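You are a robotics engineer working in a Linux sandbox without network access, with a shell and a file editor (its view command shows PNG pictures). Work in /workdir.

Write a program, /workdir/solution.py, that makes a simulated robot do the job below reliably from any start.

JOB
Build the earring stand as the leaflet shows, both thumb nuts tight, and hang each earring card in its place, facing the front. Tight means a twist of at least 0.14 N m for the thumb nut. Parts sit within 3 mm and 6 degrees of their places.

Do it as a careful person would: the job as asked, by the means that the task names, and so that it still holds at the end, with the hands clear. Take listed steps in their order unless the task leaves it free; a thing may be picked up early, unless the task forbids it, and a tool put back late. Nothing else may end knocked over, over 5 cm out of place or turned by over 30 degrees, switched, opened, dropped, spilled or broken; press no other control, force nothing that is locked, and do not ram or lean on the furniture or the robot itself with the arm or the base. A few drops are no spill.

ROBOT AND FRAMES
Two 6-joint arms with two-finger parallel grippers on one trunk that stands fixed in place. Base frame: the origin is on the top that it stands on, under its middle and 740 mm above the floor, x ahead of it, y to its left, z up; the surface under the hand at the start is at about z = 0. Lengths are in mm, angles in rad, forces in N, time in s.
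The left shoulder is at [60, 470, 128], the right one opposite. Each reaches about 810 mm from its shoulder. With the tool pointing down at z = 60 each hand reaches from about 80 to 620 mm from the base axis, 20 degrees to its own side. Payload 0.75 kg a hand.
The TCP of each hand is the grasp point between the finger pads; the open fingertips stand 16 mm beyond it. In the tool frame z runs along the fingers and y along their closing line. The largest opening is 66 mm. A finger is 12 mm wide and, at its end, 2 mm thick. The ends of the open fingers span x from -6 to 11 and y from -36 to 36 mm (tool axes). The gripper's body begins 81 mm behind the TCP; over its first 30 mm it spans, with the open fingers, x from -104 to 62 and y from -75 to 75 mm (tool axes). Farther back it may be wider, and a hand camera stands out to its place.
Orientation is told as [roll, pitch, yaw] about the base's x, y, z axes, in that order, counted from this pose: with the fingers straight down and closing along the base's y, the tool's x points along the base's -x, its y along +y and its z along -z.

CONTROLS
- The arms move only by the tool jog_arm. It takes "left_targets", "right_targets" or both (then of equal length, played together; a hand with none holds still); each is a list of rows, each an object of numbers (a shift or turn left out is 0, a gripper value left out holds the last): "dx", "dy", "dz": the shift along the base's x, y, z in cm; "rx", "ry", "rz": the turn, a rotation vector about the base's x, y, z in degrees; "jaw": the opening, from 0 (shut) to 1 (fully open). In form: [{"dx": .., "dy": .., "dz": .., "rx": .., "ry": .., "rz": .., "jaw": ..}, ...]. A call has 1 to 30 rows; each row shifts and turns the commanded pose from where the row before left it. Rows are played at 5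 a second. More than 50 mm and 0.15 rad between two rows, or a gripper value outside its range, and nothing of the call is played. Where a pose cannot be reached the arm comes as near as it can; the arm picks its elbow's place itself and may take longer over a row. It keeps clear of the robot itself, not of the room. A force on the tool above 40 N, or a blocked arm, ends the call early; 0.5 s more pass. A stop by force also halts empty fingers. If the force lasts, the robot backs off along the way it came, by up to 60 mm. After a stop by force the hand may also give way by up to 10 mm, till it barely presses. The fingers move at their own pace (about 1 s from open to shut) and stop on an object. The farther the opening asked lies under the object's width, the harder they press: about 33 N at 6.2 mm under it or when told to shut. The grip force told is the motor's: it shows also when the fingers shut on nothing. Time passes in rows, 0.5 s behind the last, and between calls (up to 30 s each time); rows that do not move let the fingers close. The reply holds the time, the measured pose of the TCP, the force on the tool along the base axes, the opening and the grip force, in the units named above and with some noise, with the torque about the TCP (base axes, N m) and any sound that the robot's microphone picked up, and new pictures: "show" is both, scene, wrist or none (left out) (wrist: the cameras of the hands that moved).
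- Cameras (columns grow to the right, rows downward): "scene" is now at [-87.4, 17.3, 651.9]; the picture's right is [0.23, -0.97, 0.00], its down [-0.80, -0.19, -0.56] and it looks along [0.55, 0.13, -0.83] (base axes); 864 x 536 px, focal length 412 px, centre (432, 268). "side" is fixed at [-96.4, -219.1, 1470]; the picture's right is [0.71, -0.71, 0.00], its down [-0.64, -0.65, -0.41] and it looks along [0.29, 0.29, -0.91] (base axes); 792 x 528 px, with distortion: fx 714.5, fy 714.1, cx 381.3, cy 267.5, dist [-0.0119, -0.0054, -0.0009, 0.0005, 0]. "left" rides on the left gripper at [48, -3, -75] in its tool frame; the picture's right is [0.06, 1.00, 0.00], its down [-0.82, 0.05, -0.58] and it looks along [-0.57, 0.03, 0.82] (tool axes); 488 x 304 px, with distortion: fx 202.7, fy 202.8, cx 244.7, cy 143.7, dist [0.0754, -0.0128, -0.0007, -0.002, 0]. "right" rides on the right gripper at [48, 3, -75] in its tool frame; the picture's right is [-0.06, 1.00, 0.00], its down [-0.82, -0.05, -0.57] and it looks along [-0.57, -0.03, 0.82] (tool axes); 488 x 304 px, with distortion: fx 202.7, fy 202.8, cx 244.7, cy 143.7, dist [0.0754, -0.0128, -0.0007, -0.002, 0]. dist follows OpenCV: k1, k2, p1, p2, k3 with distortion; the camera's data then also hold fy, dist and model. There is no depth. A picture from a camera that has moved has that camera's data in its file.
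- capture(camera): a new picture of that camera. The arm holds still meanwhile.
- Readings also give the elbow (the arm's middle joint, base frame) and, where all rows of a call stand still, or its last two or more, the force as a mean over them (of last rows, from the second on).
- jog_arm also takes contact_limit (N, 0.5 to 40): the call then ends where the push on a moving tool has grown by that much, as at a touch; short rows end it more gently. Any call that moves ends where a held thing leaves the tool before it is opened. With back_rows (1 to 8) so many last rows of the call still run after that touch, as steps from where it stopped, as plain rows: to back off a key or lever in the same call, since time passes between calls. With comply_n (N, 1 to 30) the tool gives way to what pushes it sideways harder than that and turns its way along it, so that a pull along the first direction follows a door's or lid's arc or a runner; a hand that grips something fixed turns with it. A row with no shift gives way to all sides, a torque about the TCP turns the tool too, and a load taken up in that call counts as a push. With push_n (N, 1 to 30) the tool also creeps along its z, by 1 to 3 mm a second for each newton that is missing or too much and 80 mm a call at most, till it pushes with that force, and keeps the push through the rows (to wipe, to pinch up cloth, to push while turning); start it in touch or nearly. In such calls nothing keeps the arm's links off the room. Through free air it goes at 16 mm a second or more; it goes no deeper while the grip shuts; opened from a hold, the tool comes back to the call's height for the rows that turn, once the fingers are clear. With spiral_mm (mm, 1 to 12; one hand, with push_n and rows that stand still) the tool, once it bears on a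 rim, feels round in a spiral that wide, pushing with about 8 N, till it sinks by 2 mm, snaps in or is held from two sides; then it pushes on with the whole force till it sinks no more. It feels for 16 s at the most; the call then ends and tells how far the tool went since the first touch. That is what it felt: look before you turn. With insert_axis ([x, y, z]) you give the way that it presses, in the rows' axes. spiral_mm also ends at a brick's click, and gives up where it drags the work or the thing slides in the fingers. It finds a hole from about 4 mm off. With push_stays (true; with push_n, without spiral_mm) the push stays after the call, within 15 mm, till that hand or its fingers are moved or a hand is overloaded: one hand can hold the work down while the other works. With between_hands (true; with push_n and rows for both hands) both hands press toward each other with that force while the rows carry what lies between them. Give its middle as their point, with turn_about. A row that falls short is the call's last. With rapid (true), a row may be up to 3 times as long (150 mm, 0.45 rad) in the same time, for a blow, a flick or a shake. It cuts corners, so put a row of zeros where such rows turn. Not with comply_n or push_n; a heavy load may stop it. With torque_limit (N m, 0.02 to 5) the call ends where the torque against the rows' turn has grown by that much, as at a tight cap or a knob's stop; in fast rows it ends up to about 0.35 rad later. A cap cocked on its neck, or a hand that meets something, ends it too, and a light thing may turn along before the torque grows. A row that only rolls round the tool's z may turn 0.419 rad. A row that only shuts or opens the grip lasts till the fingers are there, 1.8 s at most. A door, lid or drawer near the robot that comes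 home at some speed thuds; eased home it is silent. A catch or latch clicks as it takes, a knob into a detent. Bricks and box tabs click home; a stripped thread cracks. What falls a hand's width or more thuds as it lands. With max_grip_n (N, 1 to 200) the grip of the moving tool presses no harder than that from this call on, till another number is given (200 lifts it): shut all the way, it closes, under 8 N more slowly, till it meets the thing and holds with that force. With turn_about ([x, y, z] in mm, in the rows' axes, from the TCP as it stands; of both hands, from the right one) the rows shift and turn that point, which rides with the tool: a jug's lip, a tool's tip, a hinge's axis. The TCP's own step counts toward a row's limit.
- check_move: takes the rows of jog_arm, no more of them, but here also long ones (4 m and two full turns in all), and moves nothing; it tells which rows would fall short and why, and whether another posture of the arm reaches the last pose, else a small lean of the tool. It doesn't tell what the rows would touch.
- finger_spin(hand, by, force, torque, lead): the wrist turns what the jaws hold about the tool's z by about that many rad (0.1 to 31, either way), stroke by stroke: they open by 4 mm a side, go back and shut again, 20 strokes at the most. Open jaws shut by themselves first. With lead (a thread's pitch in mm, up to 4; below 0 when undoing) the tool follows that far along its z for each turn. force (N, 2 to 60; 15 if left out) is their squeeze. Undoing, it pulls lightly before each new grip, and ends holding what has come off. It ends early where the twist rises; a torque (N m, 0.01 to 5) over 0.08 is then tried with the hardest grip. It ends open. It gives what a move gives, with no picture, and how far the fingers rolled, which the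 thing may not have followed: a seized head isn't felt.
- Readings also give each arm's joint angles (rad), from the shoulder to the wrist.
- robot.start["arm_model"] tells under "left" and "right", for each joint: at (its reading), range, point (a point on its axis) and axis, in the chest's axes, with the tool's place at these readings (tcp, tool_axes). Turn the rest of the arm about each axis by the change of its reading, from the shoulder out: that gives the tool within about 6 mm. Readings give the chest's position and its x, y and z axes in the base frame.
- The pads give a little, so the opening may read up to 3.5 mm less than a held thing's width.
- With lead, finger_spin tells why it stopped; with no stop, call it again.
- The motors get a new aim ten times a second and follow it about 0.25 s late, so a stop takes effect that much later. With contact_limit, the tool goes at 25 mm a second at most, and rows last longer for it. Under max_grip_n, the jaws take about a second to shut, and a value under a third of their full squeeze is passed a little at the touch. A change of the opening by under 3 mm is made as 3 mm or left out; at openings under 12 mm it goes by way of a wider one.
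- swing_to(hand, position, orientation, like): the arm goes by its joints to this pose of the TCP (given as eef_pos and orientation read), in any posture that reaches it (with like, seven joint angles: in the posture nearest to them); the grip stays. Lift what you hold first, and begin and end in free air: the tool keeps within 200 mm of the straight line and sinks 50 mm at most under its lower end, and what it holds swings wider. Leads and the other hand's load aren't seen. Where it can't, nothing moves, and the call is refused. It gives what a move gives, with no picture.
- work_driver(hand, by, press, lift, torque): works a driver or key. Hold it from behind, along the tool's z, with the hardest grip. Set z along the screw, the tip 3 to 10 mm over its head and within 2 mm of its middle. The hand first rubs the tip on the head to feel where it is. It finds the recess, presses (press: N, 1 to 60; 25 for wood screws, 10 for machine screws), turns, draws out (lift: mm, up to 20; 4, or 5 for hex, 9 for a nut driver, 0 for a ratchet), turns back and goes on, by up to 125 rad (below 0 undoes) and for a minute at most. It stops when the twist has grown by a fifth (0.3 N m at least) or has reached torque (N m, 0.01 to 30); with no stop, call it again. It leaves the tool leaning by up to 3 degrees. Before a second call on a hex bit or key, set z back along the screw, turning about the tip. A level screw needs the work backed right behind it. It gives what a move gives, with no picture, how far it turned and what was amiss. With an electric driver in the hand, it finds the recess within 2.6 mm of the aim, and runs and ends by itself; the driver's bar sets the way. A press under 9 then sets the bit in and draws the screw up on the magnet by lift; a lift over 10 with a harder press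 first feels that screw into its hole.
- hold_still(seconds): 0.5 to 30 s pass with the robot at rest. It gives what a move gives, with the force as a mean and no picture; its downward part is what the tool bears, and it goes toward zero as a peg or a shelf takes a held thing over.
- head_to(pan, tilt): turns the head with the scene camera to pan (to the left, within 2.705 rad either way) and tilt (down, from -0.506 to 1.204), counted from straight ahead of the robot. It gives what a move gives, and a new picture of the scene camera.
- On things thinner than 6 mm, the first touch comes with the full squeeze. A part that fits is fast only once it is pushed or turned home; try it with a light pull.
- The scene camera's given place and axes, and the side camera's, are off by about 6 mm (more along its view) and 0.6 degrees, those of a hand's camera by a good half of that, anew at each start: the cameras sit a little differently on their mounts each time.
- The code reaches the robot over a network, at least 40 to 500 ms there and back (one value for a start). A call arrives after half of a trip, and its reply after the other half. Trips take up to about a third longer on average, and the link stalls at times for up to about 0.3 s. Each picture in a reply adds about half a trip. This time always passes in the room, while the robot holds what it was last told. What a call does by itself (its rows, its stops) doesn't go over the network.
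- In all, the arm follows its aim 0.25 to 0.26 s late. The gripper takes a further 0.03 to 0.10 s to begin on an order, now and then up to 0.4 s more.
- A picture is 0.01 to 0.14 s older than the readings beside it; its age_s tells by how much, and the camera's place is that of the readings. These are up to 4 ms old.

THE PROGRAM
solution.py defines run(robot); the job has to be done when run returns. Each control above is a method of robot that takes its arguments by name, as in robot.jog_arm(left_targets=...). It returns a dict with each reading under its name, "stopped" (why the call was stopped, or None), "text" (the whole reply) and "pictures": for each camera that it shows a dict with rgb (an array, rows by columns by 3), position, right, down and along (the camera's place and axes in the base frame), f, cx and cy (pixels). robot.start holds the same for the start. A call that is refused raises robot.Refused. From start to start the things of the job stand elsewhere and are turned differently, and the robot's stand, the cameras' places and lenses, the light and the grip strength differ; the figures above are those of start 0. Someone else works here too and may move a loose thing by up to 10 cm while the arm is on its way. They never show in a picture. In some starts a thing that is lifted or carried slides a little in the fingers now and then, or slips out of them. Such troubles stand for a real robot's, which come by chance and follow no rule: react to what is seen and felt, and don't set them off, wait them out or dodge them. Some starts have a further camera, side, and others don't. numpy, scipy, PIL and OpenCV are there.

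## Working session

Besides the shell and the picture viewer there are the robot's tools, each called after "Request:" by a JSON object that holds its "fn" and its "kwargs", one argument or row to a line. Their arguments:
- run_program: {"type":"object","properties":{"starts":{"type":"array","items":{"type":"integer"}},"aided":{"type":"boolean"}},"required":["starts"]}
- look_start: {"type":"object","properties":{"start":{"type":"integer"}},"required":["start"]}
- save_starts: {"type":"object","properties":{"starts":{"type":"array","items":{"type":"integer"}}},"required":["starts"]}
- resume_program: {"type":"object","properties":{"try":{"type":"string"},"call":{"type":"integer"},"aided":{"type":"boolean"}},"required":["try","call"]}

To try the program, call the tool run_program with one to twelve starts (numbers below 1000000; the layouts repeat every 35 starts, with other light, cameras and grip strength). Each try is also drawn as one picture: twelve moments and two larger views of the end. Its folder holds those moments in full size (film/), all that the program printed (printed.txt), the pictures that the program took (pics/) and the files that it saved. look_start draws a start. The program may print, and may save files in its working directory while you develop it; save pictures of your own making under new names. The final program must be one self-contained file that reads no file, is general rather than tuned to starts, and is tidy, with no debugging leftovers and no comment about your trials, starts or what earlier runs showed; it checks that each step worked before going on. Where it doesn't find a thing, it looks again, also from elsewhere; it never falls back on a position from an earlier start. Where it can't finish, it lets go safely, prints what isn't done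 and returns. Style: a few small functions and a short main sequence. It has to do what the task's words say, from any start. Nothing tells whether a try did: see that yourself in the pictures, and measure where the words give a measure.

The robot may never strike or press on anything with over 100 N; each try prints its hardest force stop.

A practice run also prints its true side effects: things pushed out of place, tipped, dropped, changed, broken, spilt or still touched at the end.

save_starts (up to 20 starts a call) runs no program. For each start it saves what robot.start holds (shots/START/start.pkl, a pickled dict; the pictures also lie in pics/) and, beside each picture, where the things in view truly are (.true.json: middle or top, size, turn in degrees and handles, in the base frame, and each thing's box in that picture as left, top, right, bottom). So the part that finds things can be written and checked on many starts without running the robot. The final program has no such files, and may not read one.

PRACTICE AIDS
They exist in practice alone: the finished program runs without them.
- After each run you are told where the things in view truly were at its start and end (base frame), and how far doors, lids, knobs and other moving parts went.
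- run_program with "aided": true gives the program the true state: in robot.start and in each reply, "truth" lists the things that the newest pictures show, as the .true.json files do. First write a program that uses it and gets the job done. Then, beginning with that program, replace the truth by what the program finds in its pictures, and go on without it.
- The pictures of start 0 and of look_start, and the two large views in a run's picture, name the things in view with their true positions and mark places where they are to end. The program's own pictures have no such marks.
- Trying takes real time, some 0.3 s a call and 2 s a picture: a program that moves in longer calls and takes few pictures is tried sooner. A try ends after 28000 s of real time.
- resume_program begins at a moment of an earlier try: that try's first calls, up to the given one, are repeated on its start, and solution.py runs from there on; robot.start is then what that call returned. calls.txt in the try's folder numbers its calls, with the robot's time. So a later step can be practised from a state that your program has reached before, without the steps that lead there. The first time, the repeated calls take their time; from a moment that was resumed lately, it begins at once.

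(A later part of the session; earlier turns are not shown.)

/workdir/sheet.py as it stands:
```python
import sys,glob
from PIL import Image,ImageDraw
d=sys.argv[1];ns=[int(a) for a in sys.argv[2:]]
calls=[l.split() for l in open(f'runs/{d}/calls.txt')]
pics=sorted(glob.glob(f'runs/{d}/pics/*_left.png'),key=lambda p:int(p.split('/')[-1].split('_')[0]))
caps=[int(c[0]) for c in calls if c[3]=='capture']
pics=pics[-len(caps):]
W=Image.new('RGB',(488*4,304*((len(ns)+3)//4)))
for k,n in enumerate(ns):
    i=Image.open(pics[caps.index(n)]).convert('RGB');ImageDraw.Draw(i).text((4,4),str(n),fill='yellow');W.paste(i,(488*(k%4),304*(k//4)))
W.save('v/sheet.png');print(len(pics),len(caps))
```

Request:
{"fn": "run_program", "kwargs": {
  "starts": [129,130,131,132,133,134,135,136,137,138,139,140]
}}

```text
start 129: the program ran to its end; ended at 1336 s after 678 calls; force stops 0; side effects: none; picture: runs/059_start129/film.png
truly, at the start (base frame, mm): earring stand base middle [363.0, 248.0, 18.0], turned -97.0 degrees; stepped side middle [312.0, 566.0, 84.0], turned -92.0 degrees; stepped side middle [310.0, 526.0, 84.0], turned -92.0 degrees; card rail middle [297.0, 413.0, 32.0], turned -2.0 degrees; card rail middle [298.0, 439.0, 32.0], turned -2.0 degrees; card rail middle [300.0, 465.0, 32.0], turned -2.0 degrees; stall sign middle [301.0, 491.0, 45.0], turned -2.0 degrees; earring card middle [381.0, 25.0, 31.0], turned -86.0 degrees; earring card middle [321.0, 77.0, 31.0], turned -86.0 degrees; earring card middle [441.0, -27.0, 31.0], turned -86.0 degrees; earring card middle [329.0, -35.0, 31.0], turned -86.0 degrees; earring card middle [377.0, 81.0, 31.0], turned -86.0 degrees; earring card middle [437.0, 28.0, 31.0], turned -86.0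 degrees; earring card middle [385.0, -31.0, 31.0], turned -86.0 degrees; earring card middle [325.0, 21.0, 31.0], turned -86.0 degrees; earring card middle [433.0, 84.0, 31.0], turned -86.0 degrees
truly, at the end (base frame, mm): earring stand base middle [360.0, 249.0, 18.0], turned -97.0 degrees; stepped side middle [371.0, 333.0, 84.0], turned -96.0 degrees; stepped side middle [352.0, 164.0, 84.0], turned -97.0 degrees; card rail middle [336.0, 252.0, 74.0], turned -96.0 degrees; card rail middle [373.0, 248.0, 102.0], turned -96.0 degrees; card rail middle [411.0, 243.0, 130.0], turned -96.0 degrees; stall sign middle [437.0, 241.0, 171.0], turned -96.0 degrees; earring card middle [341.0, 304.0, 61.0], turned -96.0 degrees; earring card middle [417.0, 295.0, 117.0], turned -96.0 degrees; earring card middle [329.0, 200.0, 61.0], turned -96.0 degrees; earring card middle [379.0, 300.0, 89.0], turned -96.0 degrees; earring card middle [373.0, 248.0, 89.0], turned -96.0 degrees; earring card middle [367.0, 197.0, 89.0], turned -96.0 degrees; earring card middle [405.0, 193.0, 117.0], turned -96.0 degrees; earring card middle [411.0, 244.0, 117.0], turned -96.0 degrees; earring card middle [335.0, 251.0, 61.0], turned -96.0 degrees

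start 130: the program ran to its end; ended at 1180 s after 608 calls; force stops 0; side effects: none; picture: runs/059_start130/film.png
truly, at the start (base frame, mm): earring stand base middle [384.0, 249.0, 18.0], turned -74.0 degrees; stepped side middle [326.0, 562.0, 84.0], turned -89.0 degrees; stepped side middle [327.0, 522.0, 84.0], turned -89.0 degrees; card rail middle [322.0, 408.0, 32.0], turned 1.0 degrees; card rail middle [321.0, 434.0, 32.0], turned 1.0 degrees; card rail middle [321.0, 460.0, 32.0], turned 1.0 degrees; stall sign middle [320.0, 486.0, 45.0], turned 1.0 degrees; earring card middle [424.0, -2.0, 31.0], turned -87.0 degrees; earring card middle [365.0, 51.0, 31.0], turned -87.0 degrees; earring card middle [482.0, -56.0, 31.0], turned -87.0 degrees; earring card middle [370.0, -61.0, 31.0], turned -87.0 degrees; earring card middle [421.0, 54.0, 31.0], turned -87.0 degrees; earring card middle [479.0, 0.0, 31.0], turned -87.0 degrees; earring card middle [426.0, -58.0, 31.0], turned -87.0 degrees; earring card middle [368.0, -5.0, 31.0], turned -87.0 degrees; earring card middle [477.0, 56.0, 31.0], turned -87.0 degrees
truly, at the end (base frame, mm): earring stand base middle [383.0, 247.0, 18.0], turned -74.0 degrees; stepped side middle [361.0, 329.0, 84.0], turned -74.0 degrees; stepped side middle [409.0, 166.0, 84.0], turned -74.0 degrees; card rail middle [359.0, 241.0, 74.0], turned -74.0 degrees; card rail middle [396.0, 251.0, 102.0], turned -74.0 degrees; card rail middle [432.0, 262.0, 130.0], turned -73.0 degrees; stall sign middle [458.0, 269.0, 171.0], turned -74.0 degrees; earring card middle [345.0, 290.0, 61.0], turned -74.0 degrees; earring card middle [418.0, 311.0, 117.0], turned -73.0 degrees; earring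 card middle [374.0, 190.0, 61.0], turned -74.0 degrees; earring card middle [381.0, 300.0, 89.0], turned -74.0 degrees; earring card middle [396.0, 251.0, 89.0], turned -74.0 degrees; earring card middle [410.0, 202.0, 89.0], turned -74.0 degrees; earring card middle [447.0, 211.0, 117.0], turned -73.0 degrees; earring card middle [432.0, 262.0, 117.0], turned -73.0 degrees; earring card middle [359.0, 241.0, 61.0], turned -74.0 degrees

start 131: the program ran to its end; ended at 1292 s after 657 calls; force stops 0; side effects: none; picture: runs/059_start131/film.png
truly, at the start (base frame, mm): earring stand base middle [381.0, 183.0, 18.0], turned -89.0 degrees; stepped side middle [384.0, 498.0, 84.0], turned -86.0 degrees; stepped side middle [387.0, 458.0, 84.0], turned -86.0 degrees; card rail middle [388.0, 343.0, 32.0], turned 4.0 degrees; card rail middle [386.0, 369.0, 32.0], turned 4.0 degrees; card rail middle [384.0, 395.0, 32.0], turned 4.0 degrees; stall sign middle [382.0, 421.0, 45.0], turned 4.0 degrees; earring card middle [405.0, -49.0, 31.0], turned -92.0 degrees; earring card middle [351.0, 9.0, 31.0], turned -92.0 degrees; earring card middle [459.0, -107.0, 31.0], turned -92.0 degrees; earring card middle [347.0, -103.0, 31.0], turned -92.0 degrees; earring card middle [407.0, 7.0, 31.0], turned -92.0 degrees; earring card middle [461.0, -51.0, 31.0], turned -92.0 degrees; earring card middle [403.0, -105.0, 31.0], turned -92.0 degrees; earring card middle [349.0, -47.0, 31.0], turned -92.0 degrees; earring card middle [463.0, 5.0, 31.0], turned -92.0 degrees
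truly, at the end (base frame, mm): earring stand base middle [371.0, 184.0, 18.0], turned -89.0 degrees; stepped side middle [371.0, 270.0, 84.0], turned -89.0 degrees; stepped side middle [373.0, 99.0, 84.0], turned -89.0 degrees; card rail middle [346.0, 184.0, 74.0], turned 91.0 degrees; card rail middle [384.0, 185.0, 102.0], turned -89.0 degrees; card rail middle [422.0, 185.0, 130.0], turned -89.0 degrees; stall sign middle [448.0, 185.0, 171.0], turned -89.0 degrees; earring card middle [345.0, 237.0, 61.0], turned -89.0 degrees; earring card middle [421.0, 237.0, 117.0], turned -89.0 degrees; earring card middle [346.0, 133.0, 61.0], turned -89.0 degrees; earring card middle [383.0, 237.0, 89.0], turned -89.0 degrees; earring card middle [384.0, 185.0, 89.0], turned -89.0 degrees; earring card middle [384.0, 132.0, 89.0], turned -89.0 degrees; earring card middle [422.0, 132.0, 117.0], turned -89.0 degrees; earring card middle [422.0, 185.0, 117.0], turned -89.0 degrees; earring card middle [346.0, 184.0, 61.0], turned -89.0 degrees

start 132: the program ran to its end; ended at 1674 s after 791 calls; force stops 0; side effects: none; picture: runs/059_start132/film.png
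truly, at the start (base frame, mm): earring stand base middle [215.0, 179.0, 18.0], turned -4.0 degrees; stepped side middle [382.0, 498.0, 84.0], turned -74.0 degrees; stepped side middle [393.0, 459.0, 84.0], turned -74.0 degrees; card rail middle [416.0, 347.0, 32.0], turned 16.0 degrees; card rail middle [409.0, 373.0, 32.0], turned 16.0 degrees; card rail middle [402.0, 398.0, 32.0], turned 16.0 degrees; stall sign middle [395.0, 423.0, 45.0], turned 16.0 degrees; earring card middle [405.0, -16.0, 31.0], turned -92.0 degrees; earring card middle [351.0, 42.0, 31.0], turned -92.0 degrees; earring card middle [459.0, -74.0, 31.0], turned -92.0 degrees; earring card middle [347.0, -70.0, 31.0], turned -92.0 degrees; earring card middle [407.0, 40.0, 31.0], turned -92.0 degrees; earring card middle [461.0, -18.0, 31.0], turned -92.0 degrees; earring card middle [403.0, -72.0, 31.0], turned -92.0 degrees; earring card middle [349.0, -14.0, 31.0], turned -92.0 degrees; earring card middle [463.0, 38.0, 31.0], turned -92.0 degrees
truly, at the end (base frame, mm): earring stand base middle [199.0, 225.0, 18.0], turned -23.0 degrees; stepped side middle [121.0, 260.0, 84.0], turned -23.0 degrees; stepped side middle [278.0, 194.0, 84.0], turned -23.0 degrees; card rail middle [190.0, 203.0, 74.0], turned -23.0 degrees; card rail middle [388.0, 125.0, 10.0], turned -60.0 degrees; card rail middle [219.0, 273.0, 130.0], turned -23.0 degrees; stall sign middle [230.0, 298.0, 171.0], turned -23.0 degrees; earring card middle [192.0, -21.0, 31.0], turned -89.0 degrees; earring card middle [174.0, 292.0, 117.0], turned -23.0 degrees; earring card middle [248.0, -75.0, 31.0], turned -89.0 degrees; earring card middle [137.0, -78.0, 31.0], turned -89.0 degrees; earring card middle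 [191.0, 35.0, 31.0], turned -89.0 degrees; earring card middle [248.0, -20.0, 31.0], turned -89.0 degrees; earring card middle [192.0, -77.0, 31.0], turned -89.0 degrees; earring card middle [380.0, -6.0, 3.0], turned -129.0 degrees; earring card middle [247.0, 34.0, 31.0], turned -89.0 degrees
Trouble: a move was cut short: stopped in row 12 (left hand): the held thing left the tool; the commanded pose is now the measured one
Trouble: the rail does not go into its notches
Trouble: the rail does not go into its notches
Trouble: the right hand does not get hold of the rail
Trouble: the right hand does not get hold of the rail
Trouble: the right hand does not get hold of the rail
Trouble: the right hand does not get hold of the rail
Trouble: the right hand does not get hold of the rail
Trouble: the right hand does not get hold of the rail
Not done: a cream card, a black card, straightening a row, checking a row, checking the sign, a teal card, a cream card, a teal card, straightening a row, checking a row, a pink card, a black card, a pink card, straightening a row, checking a row, putting the tray back, checking a row, checking a row, checking the sign, clearing the hands (the right hand does not get hold of the rail)

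start 133: the program ran to its end; ended at 1269 s after 649 calls; force stops 0; side effects: none; picture: runs/059_start133/film.png
truly, at the start (base frame, mm): earring stand base middle [277.0, 191.0, 18.0], turned 89.0 degrees; stepped side middle [332.0, 507.0, 84.0], turned -82.0 degrees; stepped side middle [337.0, 467.0, 84.0], turned -82.0 degrees; card rail middle [344.0, 353.0, 32.0], turned 8.0 degrees; card rail middle [341.0, 379.0, 32.0], turned 8.0 degrees; card rail middle [337.0, 405.0, 32.0], turned 8.0 degrees; stall sign middle [334.0, 430.0, 45.0], turned 8.0 degrees; earring card middle [412.0, -29.0, 31.0], turned -85.0 degrees; earring card middle [351.0, 22.0, 31.0], turned -85.0 degrees; earring card middle [473.0, -79.0, 31.0], turned -85.0 degrees; earring card middle [361.0, -89.0, 31.0], turned -85.0 degrees; earring card middle [407.0, 27.0, 31.0], turned -85.0 degrees; earring card middle [468.0, -24.0, 31.0], turned -85.0 degrees; earring card middle [417.0, -84.0, 31.0], turned -85.0 degrees; earring card middle [356.0, -34.0, 31.0], turned -85.0 degrees; earring card middle [463.0, 32.0, 31.0], turned -85.0 degrees
truly, at the end (base frame, mm): earring stand base middle [278.0, 197.0, 18.0], turned 88.0 degrees; stepped side middle [274.0, 112.0, 84.0], turned 88.0 degrees; stepped side middle [279.0, 282.0, 84.0], turned 88.0 degrees; card rail middle [303.0, 196.0, 74.0], turned -92.0 degrees; card rail middle [265.0, 198.0, 102.0], turned -92.0 degrees; card rail middle [227.0, 199.0, 130.0], turned -92.0 degrees; stall sign middle [200.0, 200.0, 171.0], turned -92.0 degrees; earring card middle [301.0, 144.0, 61.0], turned 88.0 degrees; earring card middle [225.0, 147.0, 117.0], turned 88.0 degrees; earring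 card middle [305.0, 248.0, 61.0], turned 88.0 degrees; earring card middle [263.0, 145.0, 89.0], turned 88.0 degrees; earring card middle [265.0, 198.0, 89.0], turned 88.0 degrees; earring card middle [267.0, 249.0, 89.0], turned 88.0 degrees; earring card middle [229.0, 250.0, 117.0], turned 88.0 degrees; earring card middle [227.0, 199.0, 117.0], turned 88.0 degrees; earring card middle [303.0, 196.0, 61.0], turned 88.0 degrees

start 134: the program ran to its end; ended at 1583 s after 730 calls; force stops 0; side effects: none; picture: runs/059_start134/film.png
truly, at the start (base frame, mm): earring stand base middle [222.0, 176.0, 18.0], turned -172.0 degrees; stepped side middle [279.0, 501.0, 84.0], turned -91.0 degrees; stepped side middle [278.0, 461.0, 84.0], turned -91.0 degrees; card rail middle [268.0, 347.0, 32.0], turned -1.0 degrees; card rail middle [269.0, 373.0, 32.0], turned -1.0 degrees; card rail middle [269.0, 399.0, 32.0], turned -1.0 degrees; stall sign middle [269.0, 425.0, 45.0], turned -1.0 degrees; earring card middle [388.0, -45.0, 31.0], turned -85.0 degrees; earring card middle [328.0, 6.0, 31.0], turned -85.0 degrees; earring card middle [449.0, -97.0, 31.0], turned -85.0 degrees; earring card middle [337.0, -106.0, 31.0], turned -85.0 degrees; earring card middle [384.0, 10.0, 31.0], turned -85.0 degrees; earring card middle [444.0, -41.0, 31.0], turned -85.0 degrees; earring card middle [393.0, -101.0, 31.0], turned -85.0 degrees; earring card middle [333.0, -50.0, 31.0], turned -85.0 degrees; earring card middle [440.0, 15.0, 31.0], turned -85.0 degrees
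truly, at the end (base frame, mm): earring stand base middle [217.0, 190.0, 18.0], turned -177.0 degrees; stepped side middle [302.0, 192.0, 84.0], turned -177.0 degrees; stepped side middle [132.0, 184.0, 84.0], turned -177.0 degrees; card rail middle [217.0, 214.0, 74.0], turned 2.0 degrees; card rail middle [218.0, 177.0, 102.0], turned 2.0 degrees; card rail middle [220.0, 139.0, 130.0], turned 2.0 degrees; stall sign middle [221.0, 112.0, 171.0], turned 2.0 degrees; earring card middle [269.0, 217.0, 61.0], turned -178.0 degrees; earring card middle [272.0, 141.0, 117.0], turned -178.0 degrees; earring card middle [164.0, 213.0, 61.0], turned -178.0 degrees; earring card middle [271.0, 179.0, 89.0], turned -178.0 degrees; earring card middle [217.0, 177.0, 89.0], turned -178.0 degrees; earring card middle [167.0, 175.0, 89.0], turned -178.0 degrees; earring card middle [167.0, 137.0, 117.0], turned -178.0 degrees; earring card middle [220.0, 139.0, 117.0], turned -178.0 degrees; earring card middle [215.0, 215.0, 61.0], turned -178.0 degrees

start 135: the program ran to its end; ended at 1271 s after 667 calls; force stops 0; side effects: none; picture: runs/059_start135/film.png
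truly, at the start (base frame, mm): earring stand base middle [416.0, 219.0, 18.0], turned -93.0 degrees; stepped side middle [320.0, 522.0, 84.0], turned -87.0 degrees; stepped side middle [322.0, 482.0, 84.0], turned -87.0 degrees; card rail middle [320.0, 368.0, 32.0], turned 3.0 degrees; card rail middle [318.0, 394.0, 32.0], turned 3.0 degrees; card rail middle [317.0, 420.0, 32.0], turned 3.0 degrees; stall sign middle [316.0, 446.0, 45.0], turned 3.0 degrees; earring card middle [403.0, -10.0, 31.0], turned -87.0 degrees; earring card middle [344.0, 44.0, 31.0], turned -87.0 degrees; earring card middle [461.0, -63.0, 31.0], turned -87.0 degrees; earring card middle [350.0, -68.0, 31.0], turned -87.0 degrees; earring card middle [400.0, 46.0, 31.0], turned -87.0 degrees; earring card middle [459.0, -7.0, 31.0], turned -87.0 degrees; earring card middle [406.0, -65.0, 31.0], turned -87.0 degrees; earring card middle [347.0, -12.0, 31.0], turned -87.0 degrees; earring card middle [456.0, 49.0, 31.0], turned -87.0 degrees
truly, at the end (base frame, mm): earring stand base middle [414.0, 216.0, 18.0], turned -94.0 degrees; stepped side middle [422.0, 301.0, 84.0], turned -94.0 degrees; stepped side middle [409.0, 131.0, 84.0], turned -94.0 degrees; card rail middle [390.0, 218.0, 74.0], turned -94.0 degrees; card rail middle [427.0, 215.0, 102.0], turned -94.0 degrees; card rail middle [466.0, 213.0, 130.0], turned -94.0 degrees; stall sign middle [491.0, 210.0, 171.0], turned -94.0 degrees; earring card middle [393.0, 270.0, 61.0], turned -94.0 degrees; earring card middle [469.0, 265.0, 117.0], turned -94.0 degrees; earring card middle [385.0, 166.0, 61.0], turned -94.0 degrees; earring card middle [431.0, 268.0, 89.0], turned -94.0 degrees; earring card middle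 [427.0, 215.0, 89.0], turned -94.0 degrees; earring card middle [423.0, 164.0, 89.0], turned -94.0 degrees; earring card middle [462.0, 161.0, 117.0], turned -94.0 degrees; earring card middle [465.0, 212.0, 117.0], turned -94.0 degrees; earring card middle [389.0, 218.0, 61.0], turned -94.0 degrees

start 136: the program ran to its end; ended at 2189 s after 933 calls; force stops 0; side effects: none; picture: runs/059_start136/film.png
truly, at the start (base frame, mm): earring stand base middle [389.0, 212.0, 18.0], turned -91.0 degrees; stepped side middle [311.0, 512.0, 84.0], turned -90.0 degrees; stepped side middle [311.0, 472.0, 84.0], turned -90.0 degrees; card rail middle [302.0, 358.0, 32.0], turned 0.0 degrees; card rail middle [302.0, 384.0, 32.0], turned 0.0 degrees; card rail middle [302.0, 410.0, 32.0], turned 0.0 degrees; stall sign middle [302.0, 436.0, 45.0], turned 0.0 degrees; earring card middle [420.0, -41.0, 31.0], turned -91.0 degrees; earring card middle [364.0, 15.0, 31.0], turned -91.0 degrees; earring card middle [475.0, -98.0, 31.0], turned -91.0 degrees; earring card middle [363.0, -97.0, 31.0], turned -91.0 degrees; earring card middle [420.0, 15.0, 31.0], turned -91.0 degrees; earring card middle [476.0, -42.0, 31.0], turned -91.0 degrees; earring card middle [419.0, -97.0, 31.0], turned -91.0 degrees; earring card middle [364.0, -41.0, 31.0], turned -91.0 degrees; earring card middle [476.0, 14.0, 31.0], turned -91.0 degrees
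truly, at the end (base frame, mm): earring stand base middle [382.0, 217.0, 18.0], turned -92.0 degrees; stepped side middle [388.0, 302.0, 84.0], turned -92.0 degrees; stepped side middle [381.0, 132.0, 84.0], turned -92.0 degrees; card rail middle [358.0, 218.0, 74.0], turned -92.0 degrees; card rail middle [396.0, 217.0, 102.0], turned -92.0 degrees; card rail middle [434.0, 216.0, 130.0], turned -92.0 degrees; stall sign middle [460.0, 214.0, 171.0], turned -92.0 degrees; earring card middle [360.0, 271.0, 61.0], turned -92.0 degrees; earring card middle [436.0, 267.0, 117.0], turned -92.0 degrees; earring card middle [356.0, 166.0, 61.0], turned -92.0 degrees; earring card middle [398.0, 269.0, 89.0], turned -92.0 degrees; earring card middle [396.0, 218.0, 89.0], turned -92.0 degrees; earring card middle [394.0, 165.0, 89.0], turned -92.0 degrees; earring card middle [432.0, 164.0, 117.0], turned -92.0 degrees; earring card middle [434.0, 216.0, 117.0], turned -92.0 degrees; earring card middle [358.0, 219.0, 61.0], turned -92.0 degrees
Trouble: a move was cut short: stopped in row 5 (left hand): the held thing left the tool; the commanded pose is now the measured one
Trouble: a nut is not where it was
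Trouble: a move was cut short: stopped in row 11 (left hand): the held thing left the tool; the commanded pose is now the measured one

start 137: the program ran to its end; ended at 1543 s after 653 calls; force stops 0; side effects: none; picture: runs/059_start137/film.png
truly, at the start (base frame, mm): earring stand base middle [363.0, 191.0, 18.0], turned -99.0 degrees; stepped side middle [367.0, 510.0, 84.0], turned -93.0 degrees; stepped side middle [365.0, 470.0, 84.0], turned -93.0 degrees; card rail middle [350.0, 357.0, 32.0], turned -3.0 degrees; card rail middle [352.0, 383.0, 32.0], turned -3.0 degrees; card rail middle [353.0, 409.0, 32.0], turned -3.0 degrees; stall sign middle [355.0, 435.0, 45.0], turned -3.0 degrees; earring card middle [442.0, -37.0, 31.0], turned -91.0 degrees; earring card middle [388.0, 21.0, 31.0], turned -91.0 degrees; earring card middle [497.0, -94.0, 31.0], turned -91.0 degrees; earring card middle [385.0, -91.0, 31.0], turned -91.0 degrees; earring card middle [444.0, 19.0, 31.0], turned -91.0 degrees; earring card middle [498.0, -38.0, 31.0], turned -91.0 degrees; earring card middle [441.0, -93.0, 31.0], turned -91.0 degrees; earring card middle [386.0, -35.0, 31.0], turned -91.0 degrees; earring card middle [500.0, 18.0, 31.0], turned -91.0 degrees
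truly, at the end (base frame, mm): earring stand base middle [360.0, 190.0, 18.0], turned -100.0 degrees; stepped side middle [376.0, 273.0, 84.0], turned -99.0 degrees; stepped side middle [348.0, 106.0, 84.0], turned -99.0 degrees; card rail middle [336.0, 193.0, 74.0], turned -100.0 degrees; card rail middle [374.0, 187.0, 102.0], turned -100.0 degrees; card rail middle [411.0, 182.0, 130.0], turned -100.0 degrees; stall sign middle [437.0, 177.0, 171.0], turned -100.0 degrees; earring card middle [345.0, 245.0, 61.0], turned -100.0 degrees; earring card middle [420.0, 232.0, 117.0], turned -100.0 degrees; earring card middle [327.0, 143.0, 61.0], turned -100.0 degrees; earring card middle [382.0, 238.0, 89.0], turned -100.0 degrees; earring card middle [373.0, 187.0, 89.0], turned -100.0 degrees; earring card middle [365.0, 136.0, 89.0], turned -100.0 degrees; earring card middle [402.0, 129.0, 117.0], turned -100.0 degrees; earring card middle [411.0, 181.0, 117.0], turned -100.0 degrees; earring card middle [336.0, 194.0, 61.0], turned -100.0 degrees

start 138: the program ran to its end; ended at 1475 s after 738 calls; force stops 0; side effects: none; picture: runs/059_start138/film.png
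truly, at the start (base frame, mm): earring stand base middle [371.0, 190.0, 18.0], turned -99.0 degrees; stepped side middle [395.0, 504.0, 84.0], turned -98.0 degrees; stepped side middle [389.0, 464.0, 84.0], turned -98.0 degrees; card rail middle [367.0, 352.0, 32.0], turned -8.0 degrees; card rail middle [370.0, 378.0, 32.0], turned -8.0 degrees; card rail middle [373.0, 404.0, 32.0], turned -8.0 degrees; stall sign middle [377.0, 429.0, 45.0], turned -8.0 degrees; earring card middle [431.0, -54.0, 31.0], turned -90.0 degrees; earring card middle [375.0, 1.0, 31.0], turned -90.0 degrees; earring card middle [488.0, -110.0, 31.0], turned -90.0 degrees; earring card middle [376.0, -111.0, 31.0], turned -90.0 degrees; earring card middle [431.0, 2.0, 31.0], turned -90.0 degrees; earring card middle [487.0, -54.0, 31.0], turned -90.0 degrees; earring card middle [432.0, -110.0, 31.0], turned -90.0 degrees; earring card middle [375.0, -55.0, 31.0], turned -90.0 degrees; earring card middle [487.0, 2.0, 31.0], turned -90.0 degrees
truly, at the end (base frame, mm): earring stand base middle [366.0, 195.0, 18.0], turned -100.0 degrees; stepped side middle [382.0, 278.0, 84.0], turned -100.0 degrees; stepped side middle [352.0, 111.0, 84.0], turned -100.0 degrees; card rail middle [341.0, 199.0, 74.0], turned -100.0 degrees; card rail middle [379.0, 193.0, 102.0], turned -100.0 degrees; card rail middle [416.0, 186.0, 130.0], turned -100.0 degrees; stall sign middle [442.0, 181.0, 171.0], turned -100.0 degrees; earring card middle [350.0, 252.0, 61.0], turned -100.0 degrees; earring card middle [425.0, 237.0, 117.0], turned -100.0 degrees; earring card middle [332.0, 148.0, 61.0], turned -100.0 degrees; earring card middle [388.0, 244.0, 89.0], turned -100.0 degrees; earring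 card middle [378.0, 192.0, 89.0], turned -100.0 degrees; earring card middle [369.0, 142.0, 89.0], turned -100.0 degrees; earring card middle [407.0, 135.0, 117.0], turned -100.0 degrees; earring card middle [416.0, 184.0, 117.0], turned -100.0 degrees; earring card middle [341.0, 198.0, 61.0], turned -100.0 degrees
Trouble: a move was cut short: stopped in row 14 (left hand): the held thing left the tool; the commanded pose is now the measured one

start 139: the program ran to its end; ended at 2381 s after 1079 calls; force stops 0; side effects: none; picture: runs/059_start139/film.png
truly, at the start (base frame, mm): earring stand base middle [197.0, 148.0, 18.0], turned 83.0 degrees; stepped side middle [416.0, 504.0, 84.0], turned -89.0 degrees; stepped side middle [417.0, 464.0, 84.0], turned -89.0 degrees; card rail middle [412.0, 350.0, 32.0], turned 1.0 degrees; card rail middle [411.0, 376.0, 32.0], turned 1.0 degrees; card rail middle [411.0, 402.0, 32.0], turned 1.0 degrees; stall sign middle [410.0, 428.0, 45.0], turned 1.0 degrees; earring card middle [430.0, 12.0, 31.0], turned -89.0 degrees; earring card middle [373.0, 67.0, 31.0], turned -89.0 degrees; earring card middle [487.0, -43.0, 31.0], turned -89.0 degrees; earring card middle [375.0, -45.0, 31.0], turned -89.0 degrees; earring card middle [429.0, 68.0, 31.0], turned -89.0 degrees; earring card middle [486.0, 13.0, 31.0], turned -89.0 degrees; earring card middle [431.0, -44.0, 31.0], turned -89.0 degrees; earring card middle [374.0, 11.0, 31.0], turned -89.0 degrees; earring card middle [485.0, 69.0, 31.0], turned -89.0 degrees
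truly, at the end (base frame, mm): earring stand base middle [201.0, 148.0, 18.0], turned 82.0 degrees; stepped side middle [188.0, 64.0, 84.0], turned 82.0 degrees; stepped side middle [210.0, 232.0, 84.0], turned 82.0 degrees; card rail middle [225.0, 145.0, 74.0], turned -98.0 degrees; card rail middle [187.0, 150.0, 102.0], turned -98.0 degrees; card rail middle [150.0, 155.0, 130.0], turned -98.0 degrees; stall sign middle [124.0, 158.0, 171.0], turned -98.0 degrees; earring card middle [218.0, 92.0, 61.0], turned 82.0 degrees; earring card middle [143.0, 105.0, 117.0], turned 82.0 degrees; earring card middle [232.0, 196.0, 61.0], turned 82.0 degrees; earring card middle [181.0, 98.0, 89.0], turned 82.0 degrees; earring card middle [188.0, 151.0, 89.0], turned 82.0 degrees; earring card middle [195.0, 201.0, 89.0], turned 82.0 degrees; earring card middle [157.0, 205.0, 117.0], turned 82.0 degrees; earring card middle [150.0, 155.0, 117.0], turned 82.0 degrees; earring card middle [225.0, 144.0, 61.0], turned 82.0 degrees
Trouble: a move was cut short: stopped in row 28 (left hand): the held thing left the tool; the commanded pose is now the measured one
Trouble: the pink card is not between the fingers

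start 140: the program ran to its end; ended at 1124 s after 514 calls; force stops 0; side effects: none; picture: runs/059_start140/film.png
truly, at the start (base frame, mm): earring stand base middle [346.0, 212.0, 18.0], turned -90.0 degrees; stepped side middle [361.0, 518.0, 84.0], turned -87.0 degrees; stepped side middle [363.0, 478.0, 84.0], turned -87.0 degrees; card rail middle [360.0, 364.0, 32.0], turned 3.0 degrees; card rail middle [359.0, 390.0, 32.0], turned 3.0 degrees; card rail middle [358.0, 416.0, 32.0], turned 3.0 degrees; stall sign middle [357.0, 441.0, 45.0], turned 3.0 degrees; earring card middle [436.0, 3.0, 31.0], turned -93.0 degrees; earring card middle [383.0, 62.0, 31.0], turned -93.0 degrees; earring card middle [489.0, -56.0, 31.0], turned -93.0 degrees; earring card middle [378.0, -50.0, 31.0], turned -93.0 degrees; earring card middle [439.0, 59.0, 31.0], turned -93.0 degrees; earring card middle [492.0, 0.0, 31.0], turned -93.0 degrees; earring card middle [433.0, -53.0, 31.0], turned -93.0 degrees; earring card middle [380.0, 6.0, 31.0], turned -93.0 degrees; earring card middle [495.0, 56.0, 31.0], turned -93.0 degrees
truly, at the end (base frame, mm): earring stand base middle [339.0, 213.0, 18.0], turned -92.0 degrees; stepped side middle [343.0, 298.0, 84.0], turned -92.0 degrees; stepped side middle [338.0, 128.0, 84.0], turned -91.0 degrees; card rail middle [361.0, 330.0, 2.0], turned -1.0 degrees; card rail middle [359.0, 390.0, 32.0], turned 3.0 degrees; card rail middle [358.0, 415.0, 32.0], turned 3.0 degrees; stall sign middle [174.0, 138.0, 23.0], turned 61.0 degrees; earring card middle [436.0, 3.0, 31.0], turned -93.0 degrees; earring card middle [383.0, 62.0, 31.0], turned -93.0 degrees; earring card middle [489.0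, -56.0, 31.0], turned -93.0 degrees; earring card middle [378.0, -50.0, 31.0], turned -93.0 degrees; earring card middle [439.0, 59.0, 31.0], turned -93.0 degrees; earring card middle [492.0, 0.0, 31.0], turned -93.0 degrees; earring card middle [433.0, -53.0, 31.0], turned -93.0 degrees; earring card middle [380.0, 6.0, 31.0], turned -93.0 degrees; earring card middle [495.0, 56.0, 31.0], turned -93.0 degrees
Trouble: a move was cut short: stopped in row 5 (left hand): the held thing left the tool; the commanded pose is now the measured one
Trouble: the right hand does not get hold of the rail
Trouble: the right hand does not get hold of the rail
Trouble: a move was cut short: out of reach
Trouble: the right hand does not get hold of the rail
Trouble: a move was cut short: out of reach
Trouble: the right hand does not get hold of the rail
Trouble: the right hand does not get hold of the rail
Not done: a rail, a rail, a rail, a sign, fetching the tray, a black card, a cream card, a black card, straightening a row, checking a row, checking the sign, a teal card, a cream card, a teal card, straightening a row, checking a row, a pink card, a black card, a pink card, straightening a row, checking a row, putting the tray back, checking a row, checking a row, checking the sign, clearing the hands (the right hand does not get hold of the rail)
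```

```bash
cd /workdir; awk '$2>560 {printf "%s:%d%s ", $1,$2,substr($4,1,1)} END{print ""}' runs/059_start140/calls.txt | fold -w 200
```

```text
260:560j 261:561j 262:565j 263:565c 264:567j 265:568j 266:569j 267:572j 268:574j 269:576j 270:576c 271:578j 272:579j 273:580j 274:581j 275:583j 276:584j 277:585j 278:586j 279:588j 280:589j 281:590j 28
2:591j 283:593j 284:594j 285:595j 286:597j 287:598j 288:599j 289:600j 290:603j 291:603c 292:604j 293:605j 294:607j 295:608j 296:610j 297:611j 298:612j 299:613j 300:615j 301:616j 302:617j 303:619j 304:
620j 305:621j 306:623j 307:624j 308:625j 309:627j 310:630j 311:630c 312:632j 313:633c 314:634j 315:636j 316:637j 317:639j 318:640j 319:642j 320:643j 321:643c 322:649j 323:653j 324:654h 325:661j 326:66
2c 327:665j 328:665c 329:671j 330:671c 331:677j 332:677c 333:681j 334:681c 335:685j 336:686c 337:691j 338:691c 339:696j 340:696c 341:700j 342:701c 343:737j 344:741j 345:741c 346:746j 347:746c 348:751j
 349:751c 350:756j 351:757c 352:761j 353:761c 354:781j 355:782j 356:786s 357:789j 358:792j 359:792c 360:795c 361:801j 362:801c 363:807j 364:807c 365:811j 366:812j 367:814j 368:818s 369:820j 370:820c 3
71:822j 372:822c 373:824j 374:826j 375:827j 376:829j 377:832j 378:833c 379:839j 380:839c 381:841j 382:844s 383:847j 384:849j 385:851j 386:853j 387:854j 388:856j 389:858j 390:859j 391:859c 392:863j 393
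:865j 394:867j 395:870s 396:873j 397:874h 398:880j 399:880c 400:883j 401:884c 402:889j 403:890c 404:890c 405:897j 406:897c 407:898j 408:902s 409:905j 410:907j 411:908j 412:910j 413:911j 414:914j 415:9
15j 416:916j 417:916c 418:921j 419:922j 420:924j 421:925j 422:926j 423:927c 424:928j 425:929j 426:931j 427:935s 428:937j 429:938h 430:944j 431:944c 432:947j 433:948c 434:953j 435:954c 436:954c 437:960
j 438:961c 439:962j 440:965s 441:968j 442:971j 443:972j 444:974j 445:975j 446:978j 447:979j 448:980j 449:980c 450:985j 451:986j 452:987j 453:989j 454:990j 455:990c 456:992j 457:993j 458:995j 459:998s 
460:1001j 461:1002h 462:1008j 463:1008c 464:1011j 465:1012c 466:1017j 467:1018c 468:1018c 469:1025j 470:1025c 471:1026j 472:1029s 473:1032j 474:1035j 475:1036j 476:1038j 477:1039j 478:1041j 479:1043j 
480:1044j 481:1044c 482:1049j 483:1050j 484:1052j 485:1055s 486:1058j 487:1059h 488:1065j 489:1065c 490:1069j 491:1069c 492:1074j 493:1075c 494:1075c 495:1082j 496:1082c 497:1083j 498:1086s 499:1089j 
500:1092j 501:1093j 502:1095j 503:1096j 504:1099j 505:1103j 506:1104j 507:1106j 508:1107j 509:1109j 510:1116j 511:1117j 512:1118j 513:1120j 514:1124s 
```

View /workdir/runs/059_start140/film.png

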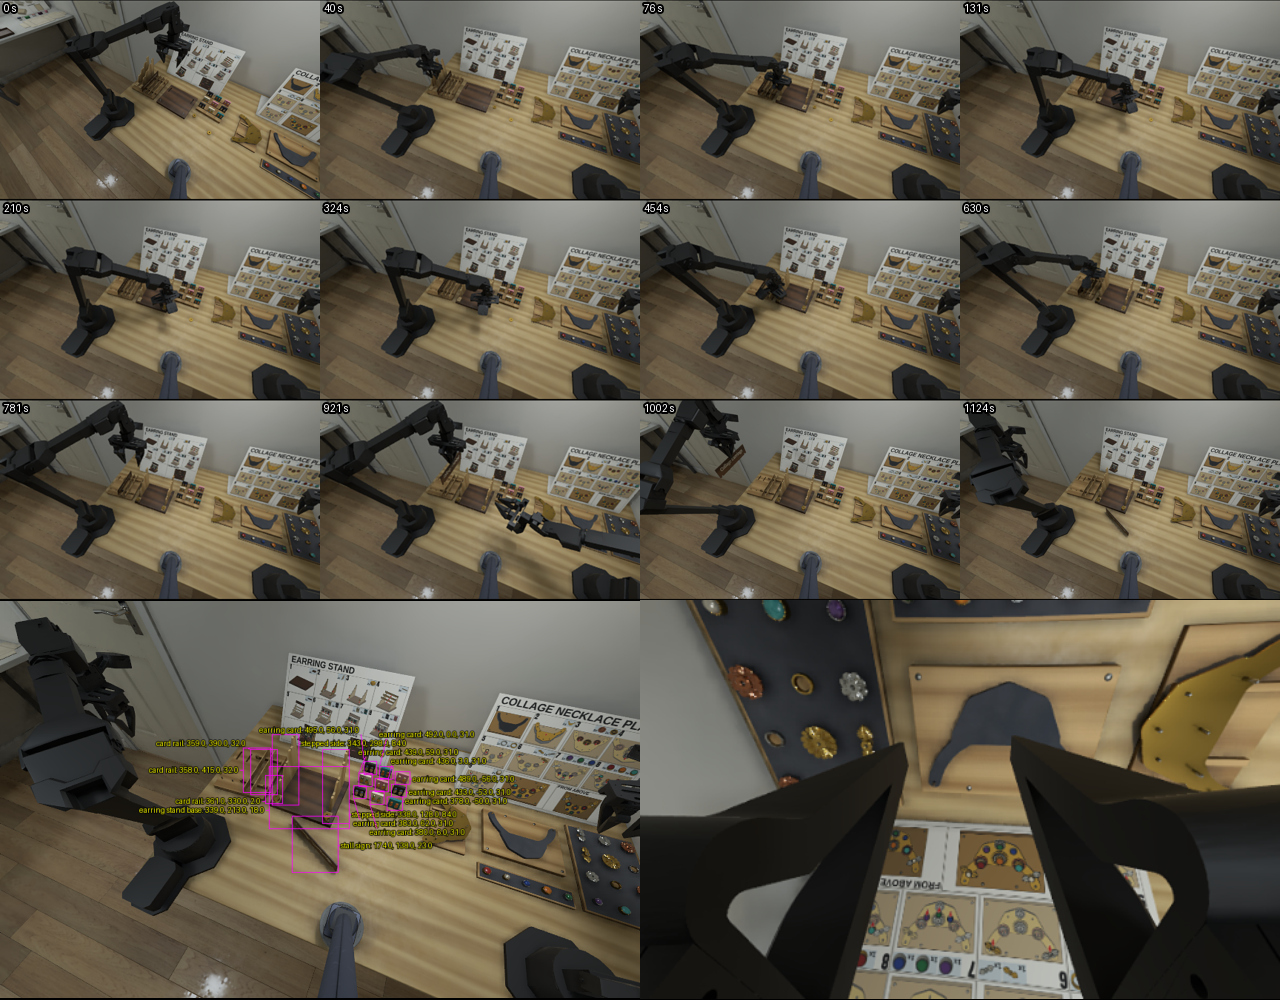

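```bash
cd /workdir; python3 sheet.py 059_start140 334 336 338 340 345 347 349 351 370 372 378 380; cp v/sheet.png v/s140.png; awk '$2>1000 {printf "%s:%d%s ", $1,$2,substr($4,1,1)} END{print ""}' runs/059_start132/calls.txt | tr ' ' '\n' | grep -v "j$" | tr '\n' ' ' | fold -w 200
```

```text
77 77
489:1006c 491:1008c 500:1034c 502:1038c 504:1043c 506:1048c 508:1052c 510:1056c 513:1093c 515:1098c 517:1103c 519:1109c 521:1113c 524:1133c 526:1134c 542:1168c 544:1171c 550:1180c 552:1182c 560:1202c 
562:1207c 564:1210c 570:1219c 572:1221c 577:1234c 583:1247c 590:1262c 596:1275c 598:1278c 600:1280c 605:1292c 610:1305c 616:1318c 622:1332c 625:1339s 628:1345c 629:1348c 631:1355c 633:1360c 637:1370s 
638:1370c 640:1374c 642:1379s 651:1393c 655:1404s 657:1407h 659:1414c 661:1417c 663:1422c 664:1423c 666:1426c 668:1430s 679:1446c 683:1457s 685:1460h 687:1467c 689:1470c 691:1476c 692:1476c 694:1479c 
696:1484s 706:1499c 710:1509s 712:1513h 714:1520c 716:1523c 718:1529c 719:1529c 721:1532c 723:1537s 732:1551c 736:1561s 738:1565h 740:1572c 742:1575c 744:1580c 745:1581c 747:1584c 749:1588s 758:1603c 
762:1613s 764:1617h 766:1623c 768:1627c 770:1632c 771:1633c 773:1636c 775:1640s 791:1674s  
```

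View /workdir/v/s140.png

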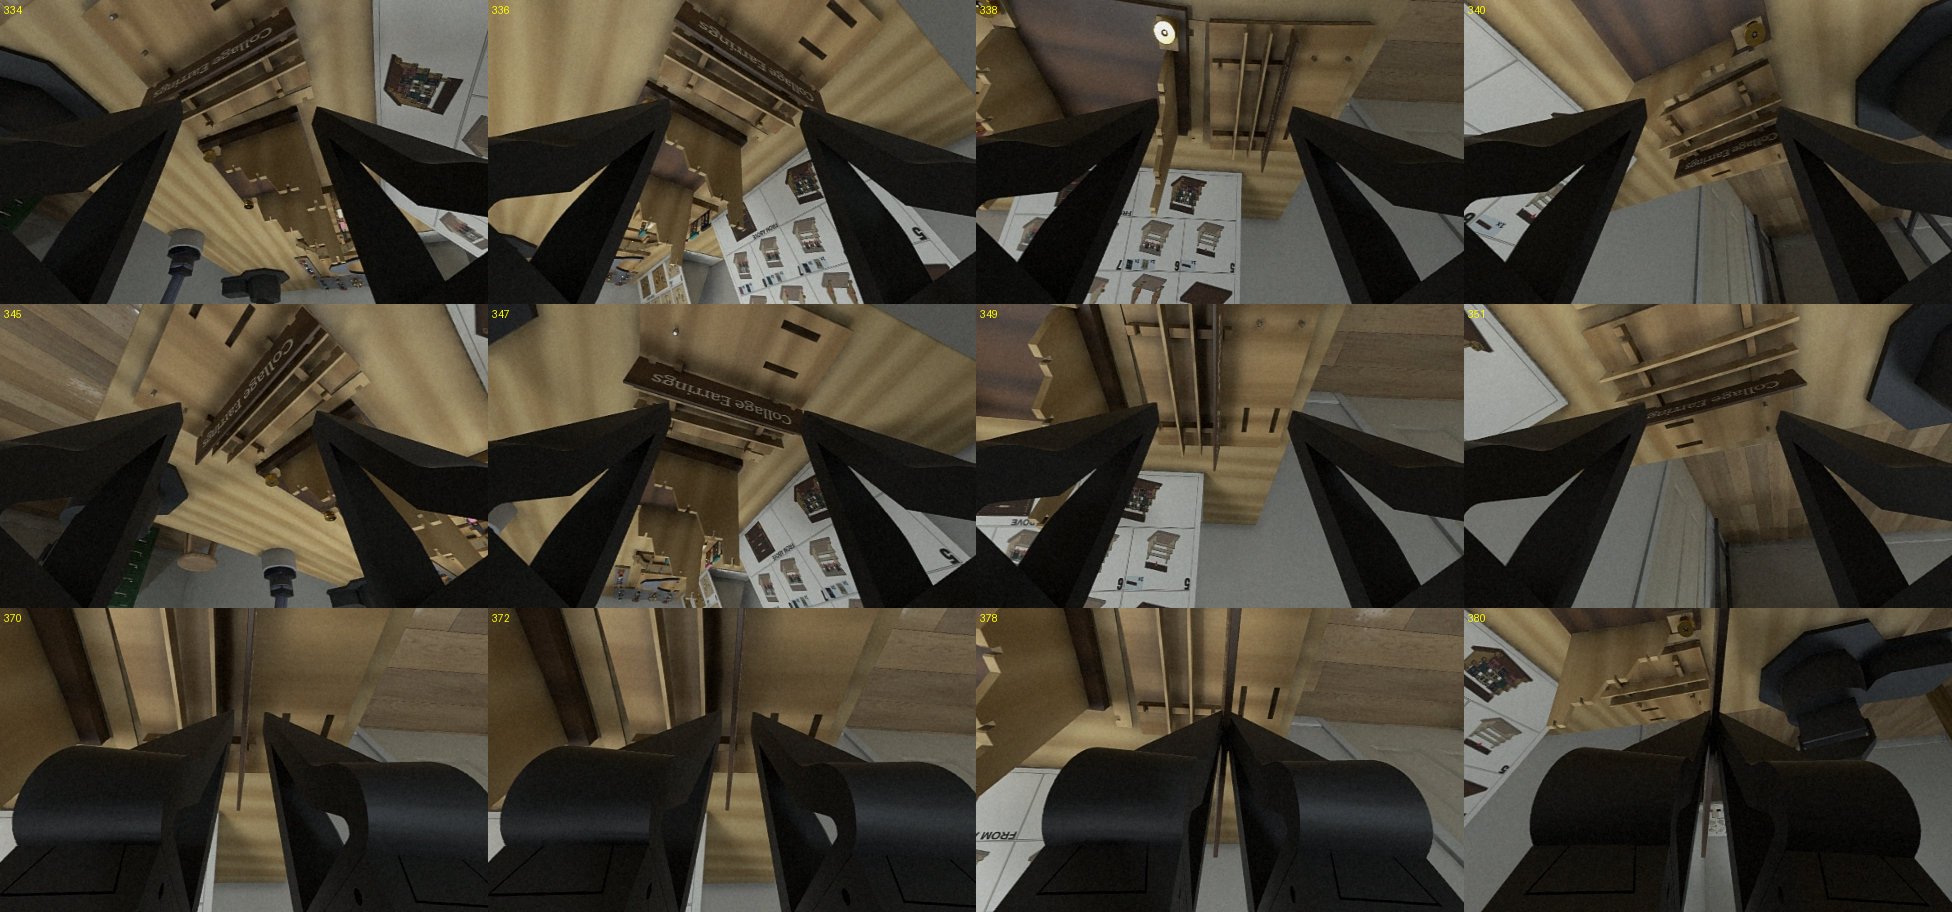

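View /workdir/runs/059_start132/film.png

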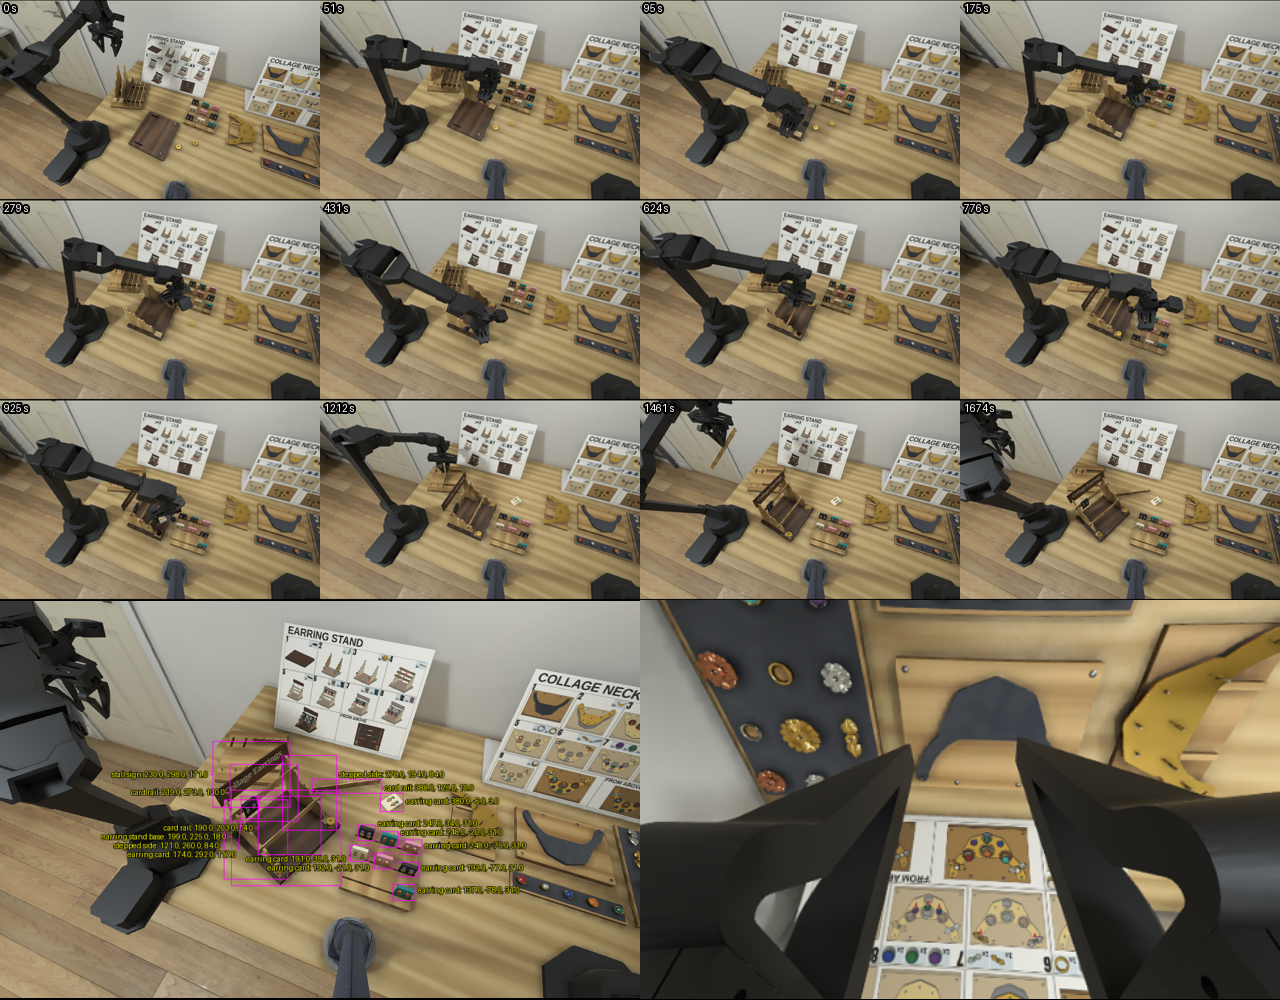

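```bash
cd /workdir; python3 sheet.py 059_start132 524 526 560 562 564 570 572 577 583 596 598 600 605 622 638 640; grep -n "class Shape" -A42 src/a_geom.py; awk '$1>=560 && $1<=600 {printf "%s:%d%s ", $1,$2,substr($4,1,1)} END{print ""}' runs/059_start132/calls.txt
```

```text
144 144
68:class Shape:
69-    """Flat faces (corners, normal, colour) and edges (two ends, the normals of both sides)."""
70-
71-    def __init__(self, faces=(), edges=()):
72-        self.faces, self.edges = list(faces), list(edges)
73-
74-    def __add__(self, other):
75-        return Shape(self.faces + other.faces, self.edges + other.edges)
76-
77-    def at(self, m):
78-        r = m[:3, :3]
79-        return Shape([(place(m, p), r @ n, c) for p, n, c in self.faces],
80-                     [np.r_[place(m, e[:2]), e[2:] @ r.T] for e in self.edges])
81-
82-    @cached_property
83-    def points(self):
84-        """Points on the surface, about 4 mm apart."""
85-        lines = []
86-        for p, _, _ in self.faces:
87-            lines += list(np.linspace(p[:2], p[:1:-1], int(norm(p[2] - p[1]) / 4) + 2) if len(p) == 4
88-                          else zip(p, np.roll(p, -1, 0)))
89-        points = np.concatenate([np.linspace(a, b, int(norm(b - a) / 4) + 2) for a, b in lines])
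90-        return points[np.unique(np.round(points / 1.5), axis=0, return_index=True)[1]]
91-
92-    @cached_property
93-    def middle(self):
94-        return (self.points.min(0) + self.points.max(0)) / 2
95-
96-
97-def loft(lower, upper, colour):
98-    """The solid between two flat outlines with matching corners."""
99-    a, b = np.array(lower, float), np.array(upper, float)
100-    up = unit(np.cross(a, np.roll(a, -1, 0)).sum(0))
101-    if up @ (b - a).sum(0) < 0:
102-        a, b, up = a[::-1], b[::-1], -up
103-    a2, b2 = np.roll(a, -1, 0), np.roll(b, -1, 0)
104-    out = unit(np.cross(b2 - a, b - a2))
105-    faces, edges = [(a, -up, colour), (b, up, colour)], []
106-    for i, n in enumerate(out):
107-        faces.append((np.array([a[i], a2[i], b2[i], b[i]]), n, colour))
108-        edges += [np.array([a[i], a2[i], n, -up]), np.array([b[i], b2[i], n, up]),
109-                  np.array([a[i], b[i], n, out[i - 1]])]
110-    return Shape(faces, edges)
560:1202c 561:1207j 562:1207c 563:1210j 564:1210c 565:1211j 566:1212j 567:1214j 568:1215j 569:1219j 570:1219c 571:1221j 572:1221c 573:1222j 574:1226j 575:1232j 576:1234j 577:1234c 578:1235j 579:1236j 580:1239j 581:1246j 582:1247j 583:1247c 584:1249j 585:1250j 586:1251j 587:1254j 588:1260j 589:1262j 590:1262c 591:1263j 592:1266j 593:1273j 594:1274j 595:1275j 596:1275c 597:1277j 598:1278c 599:1280j 600:1280c 
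```

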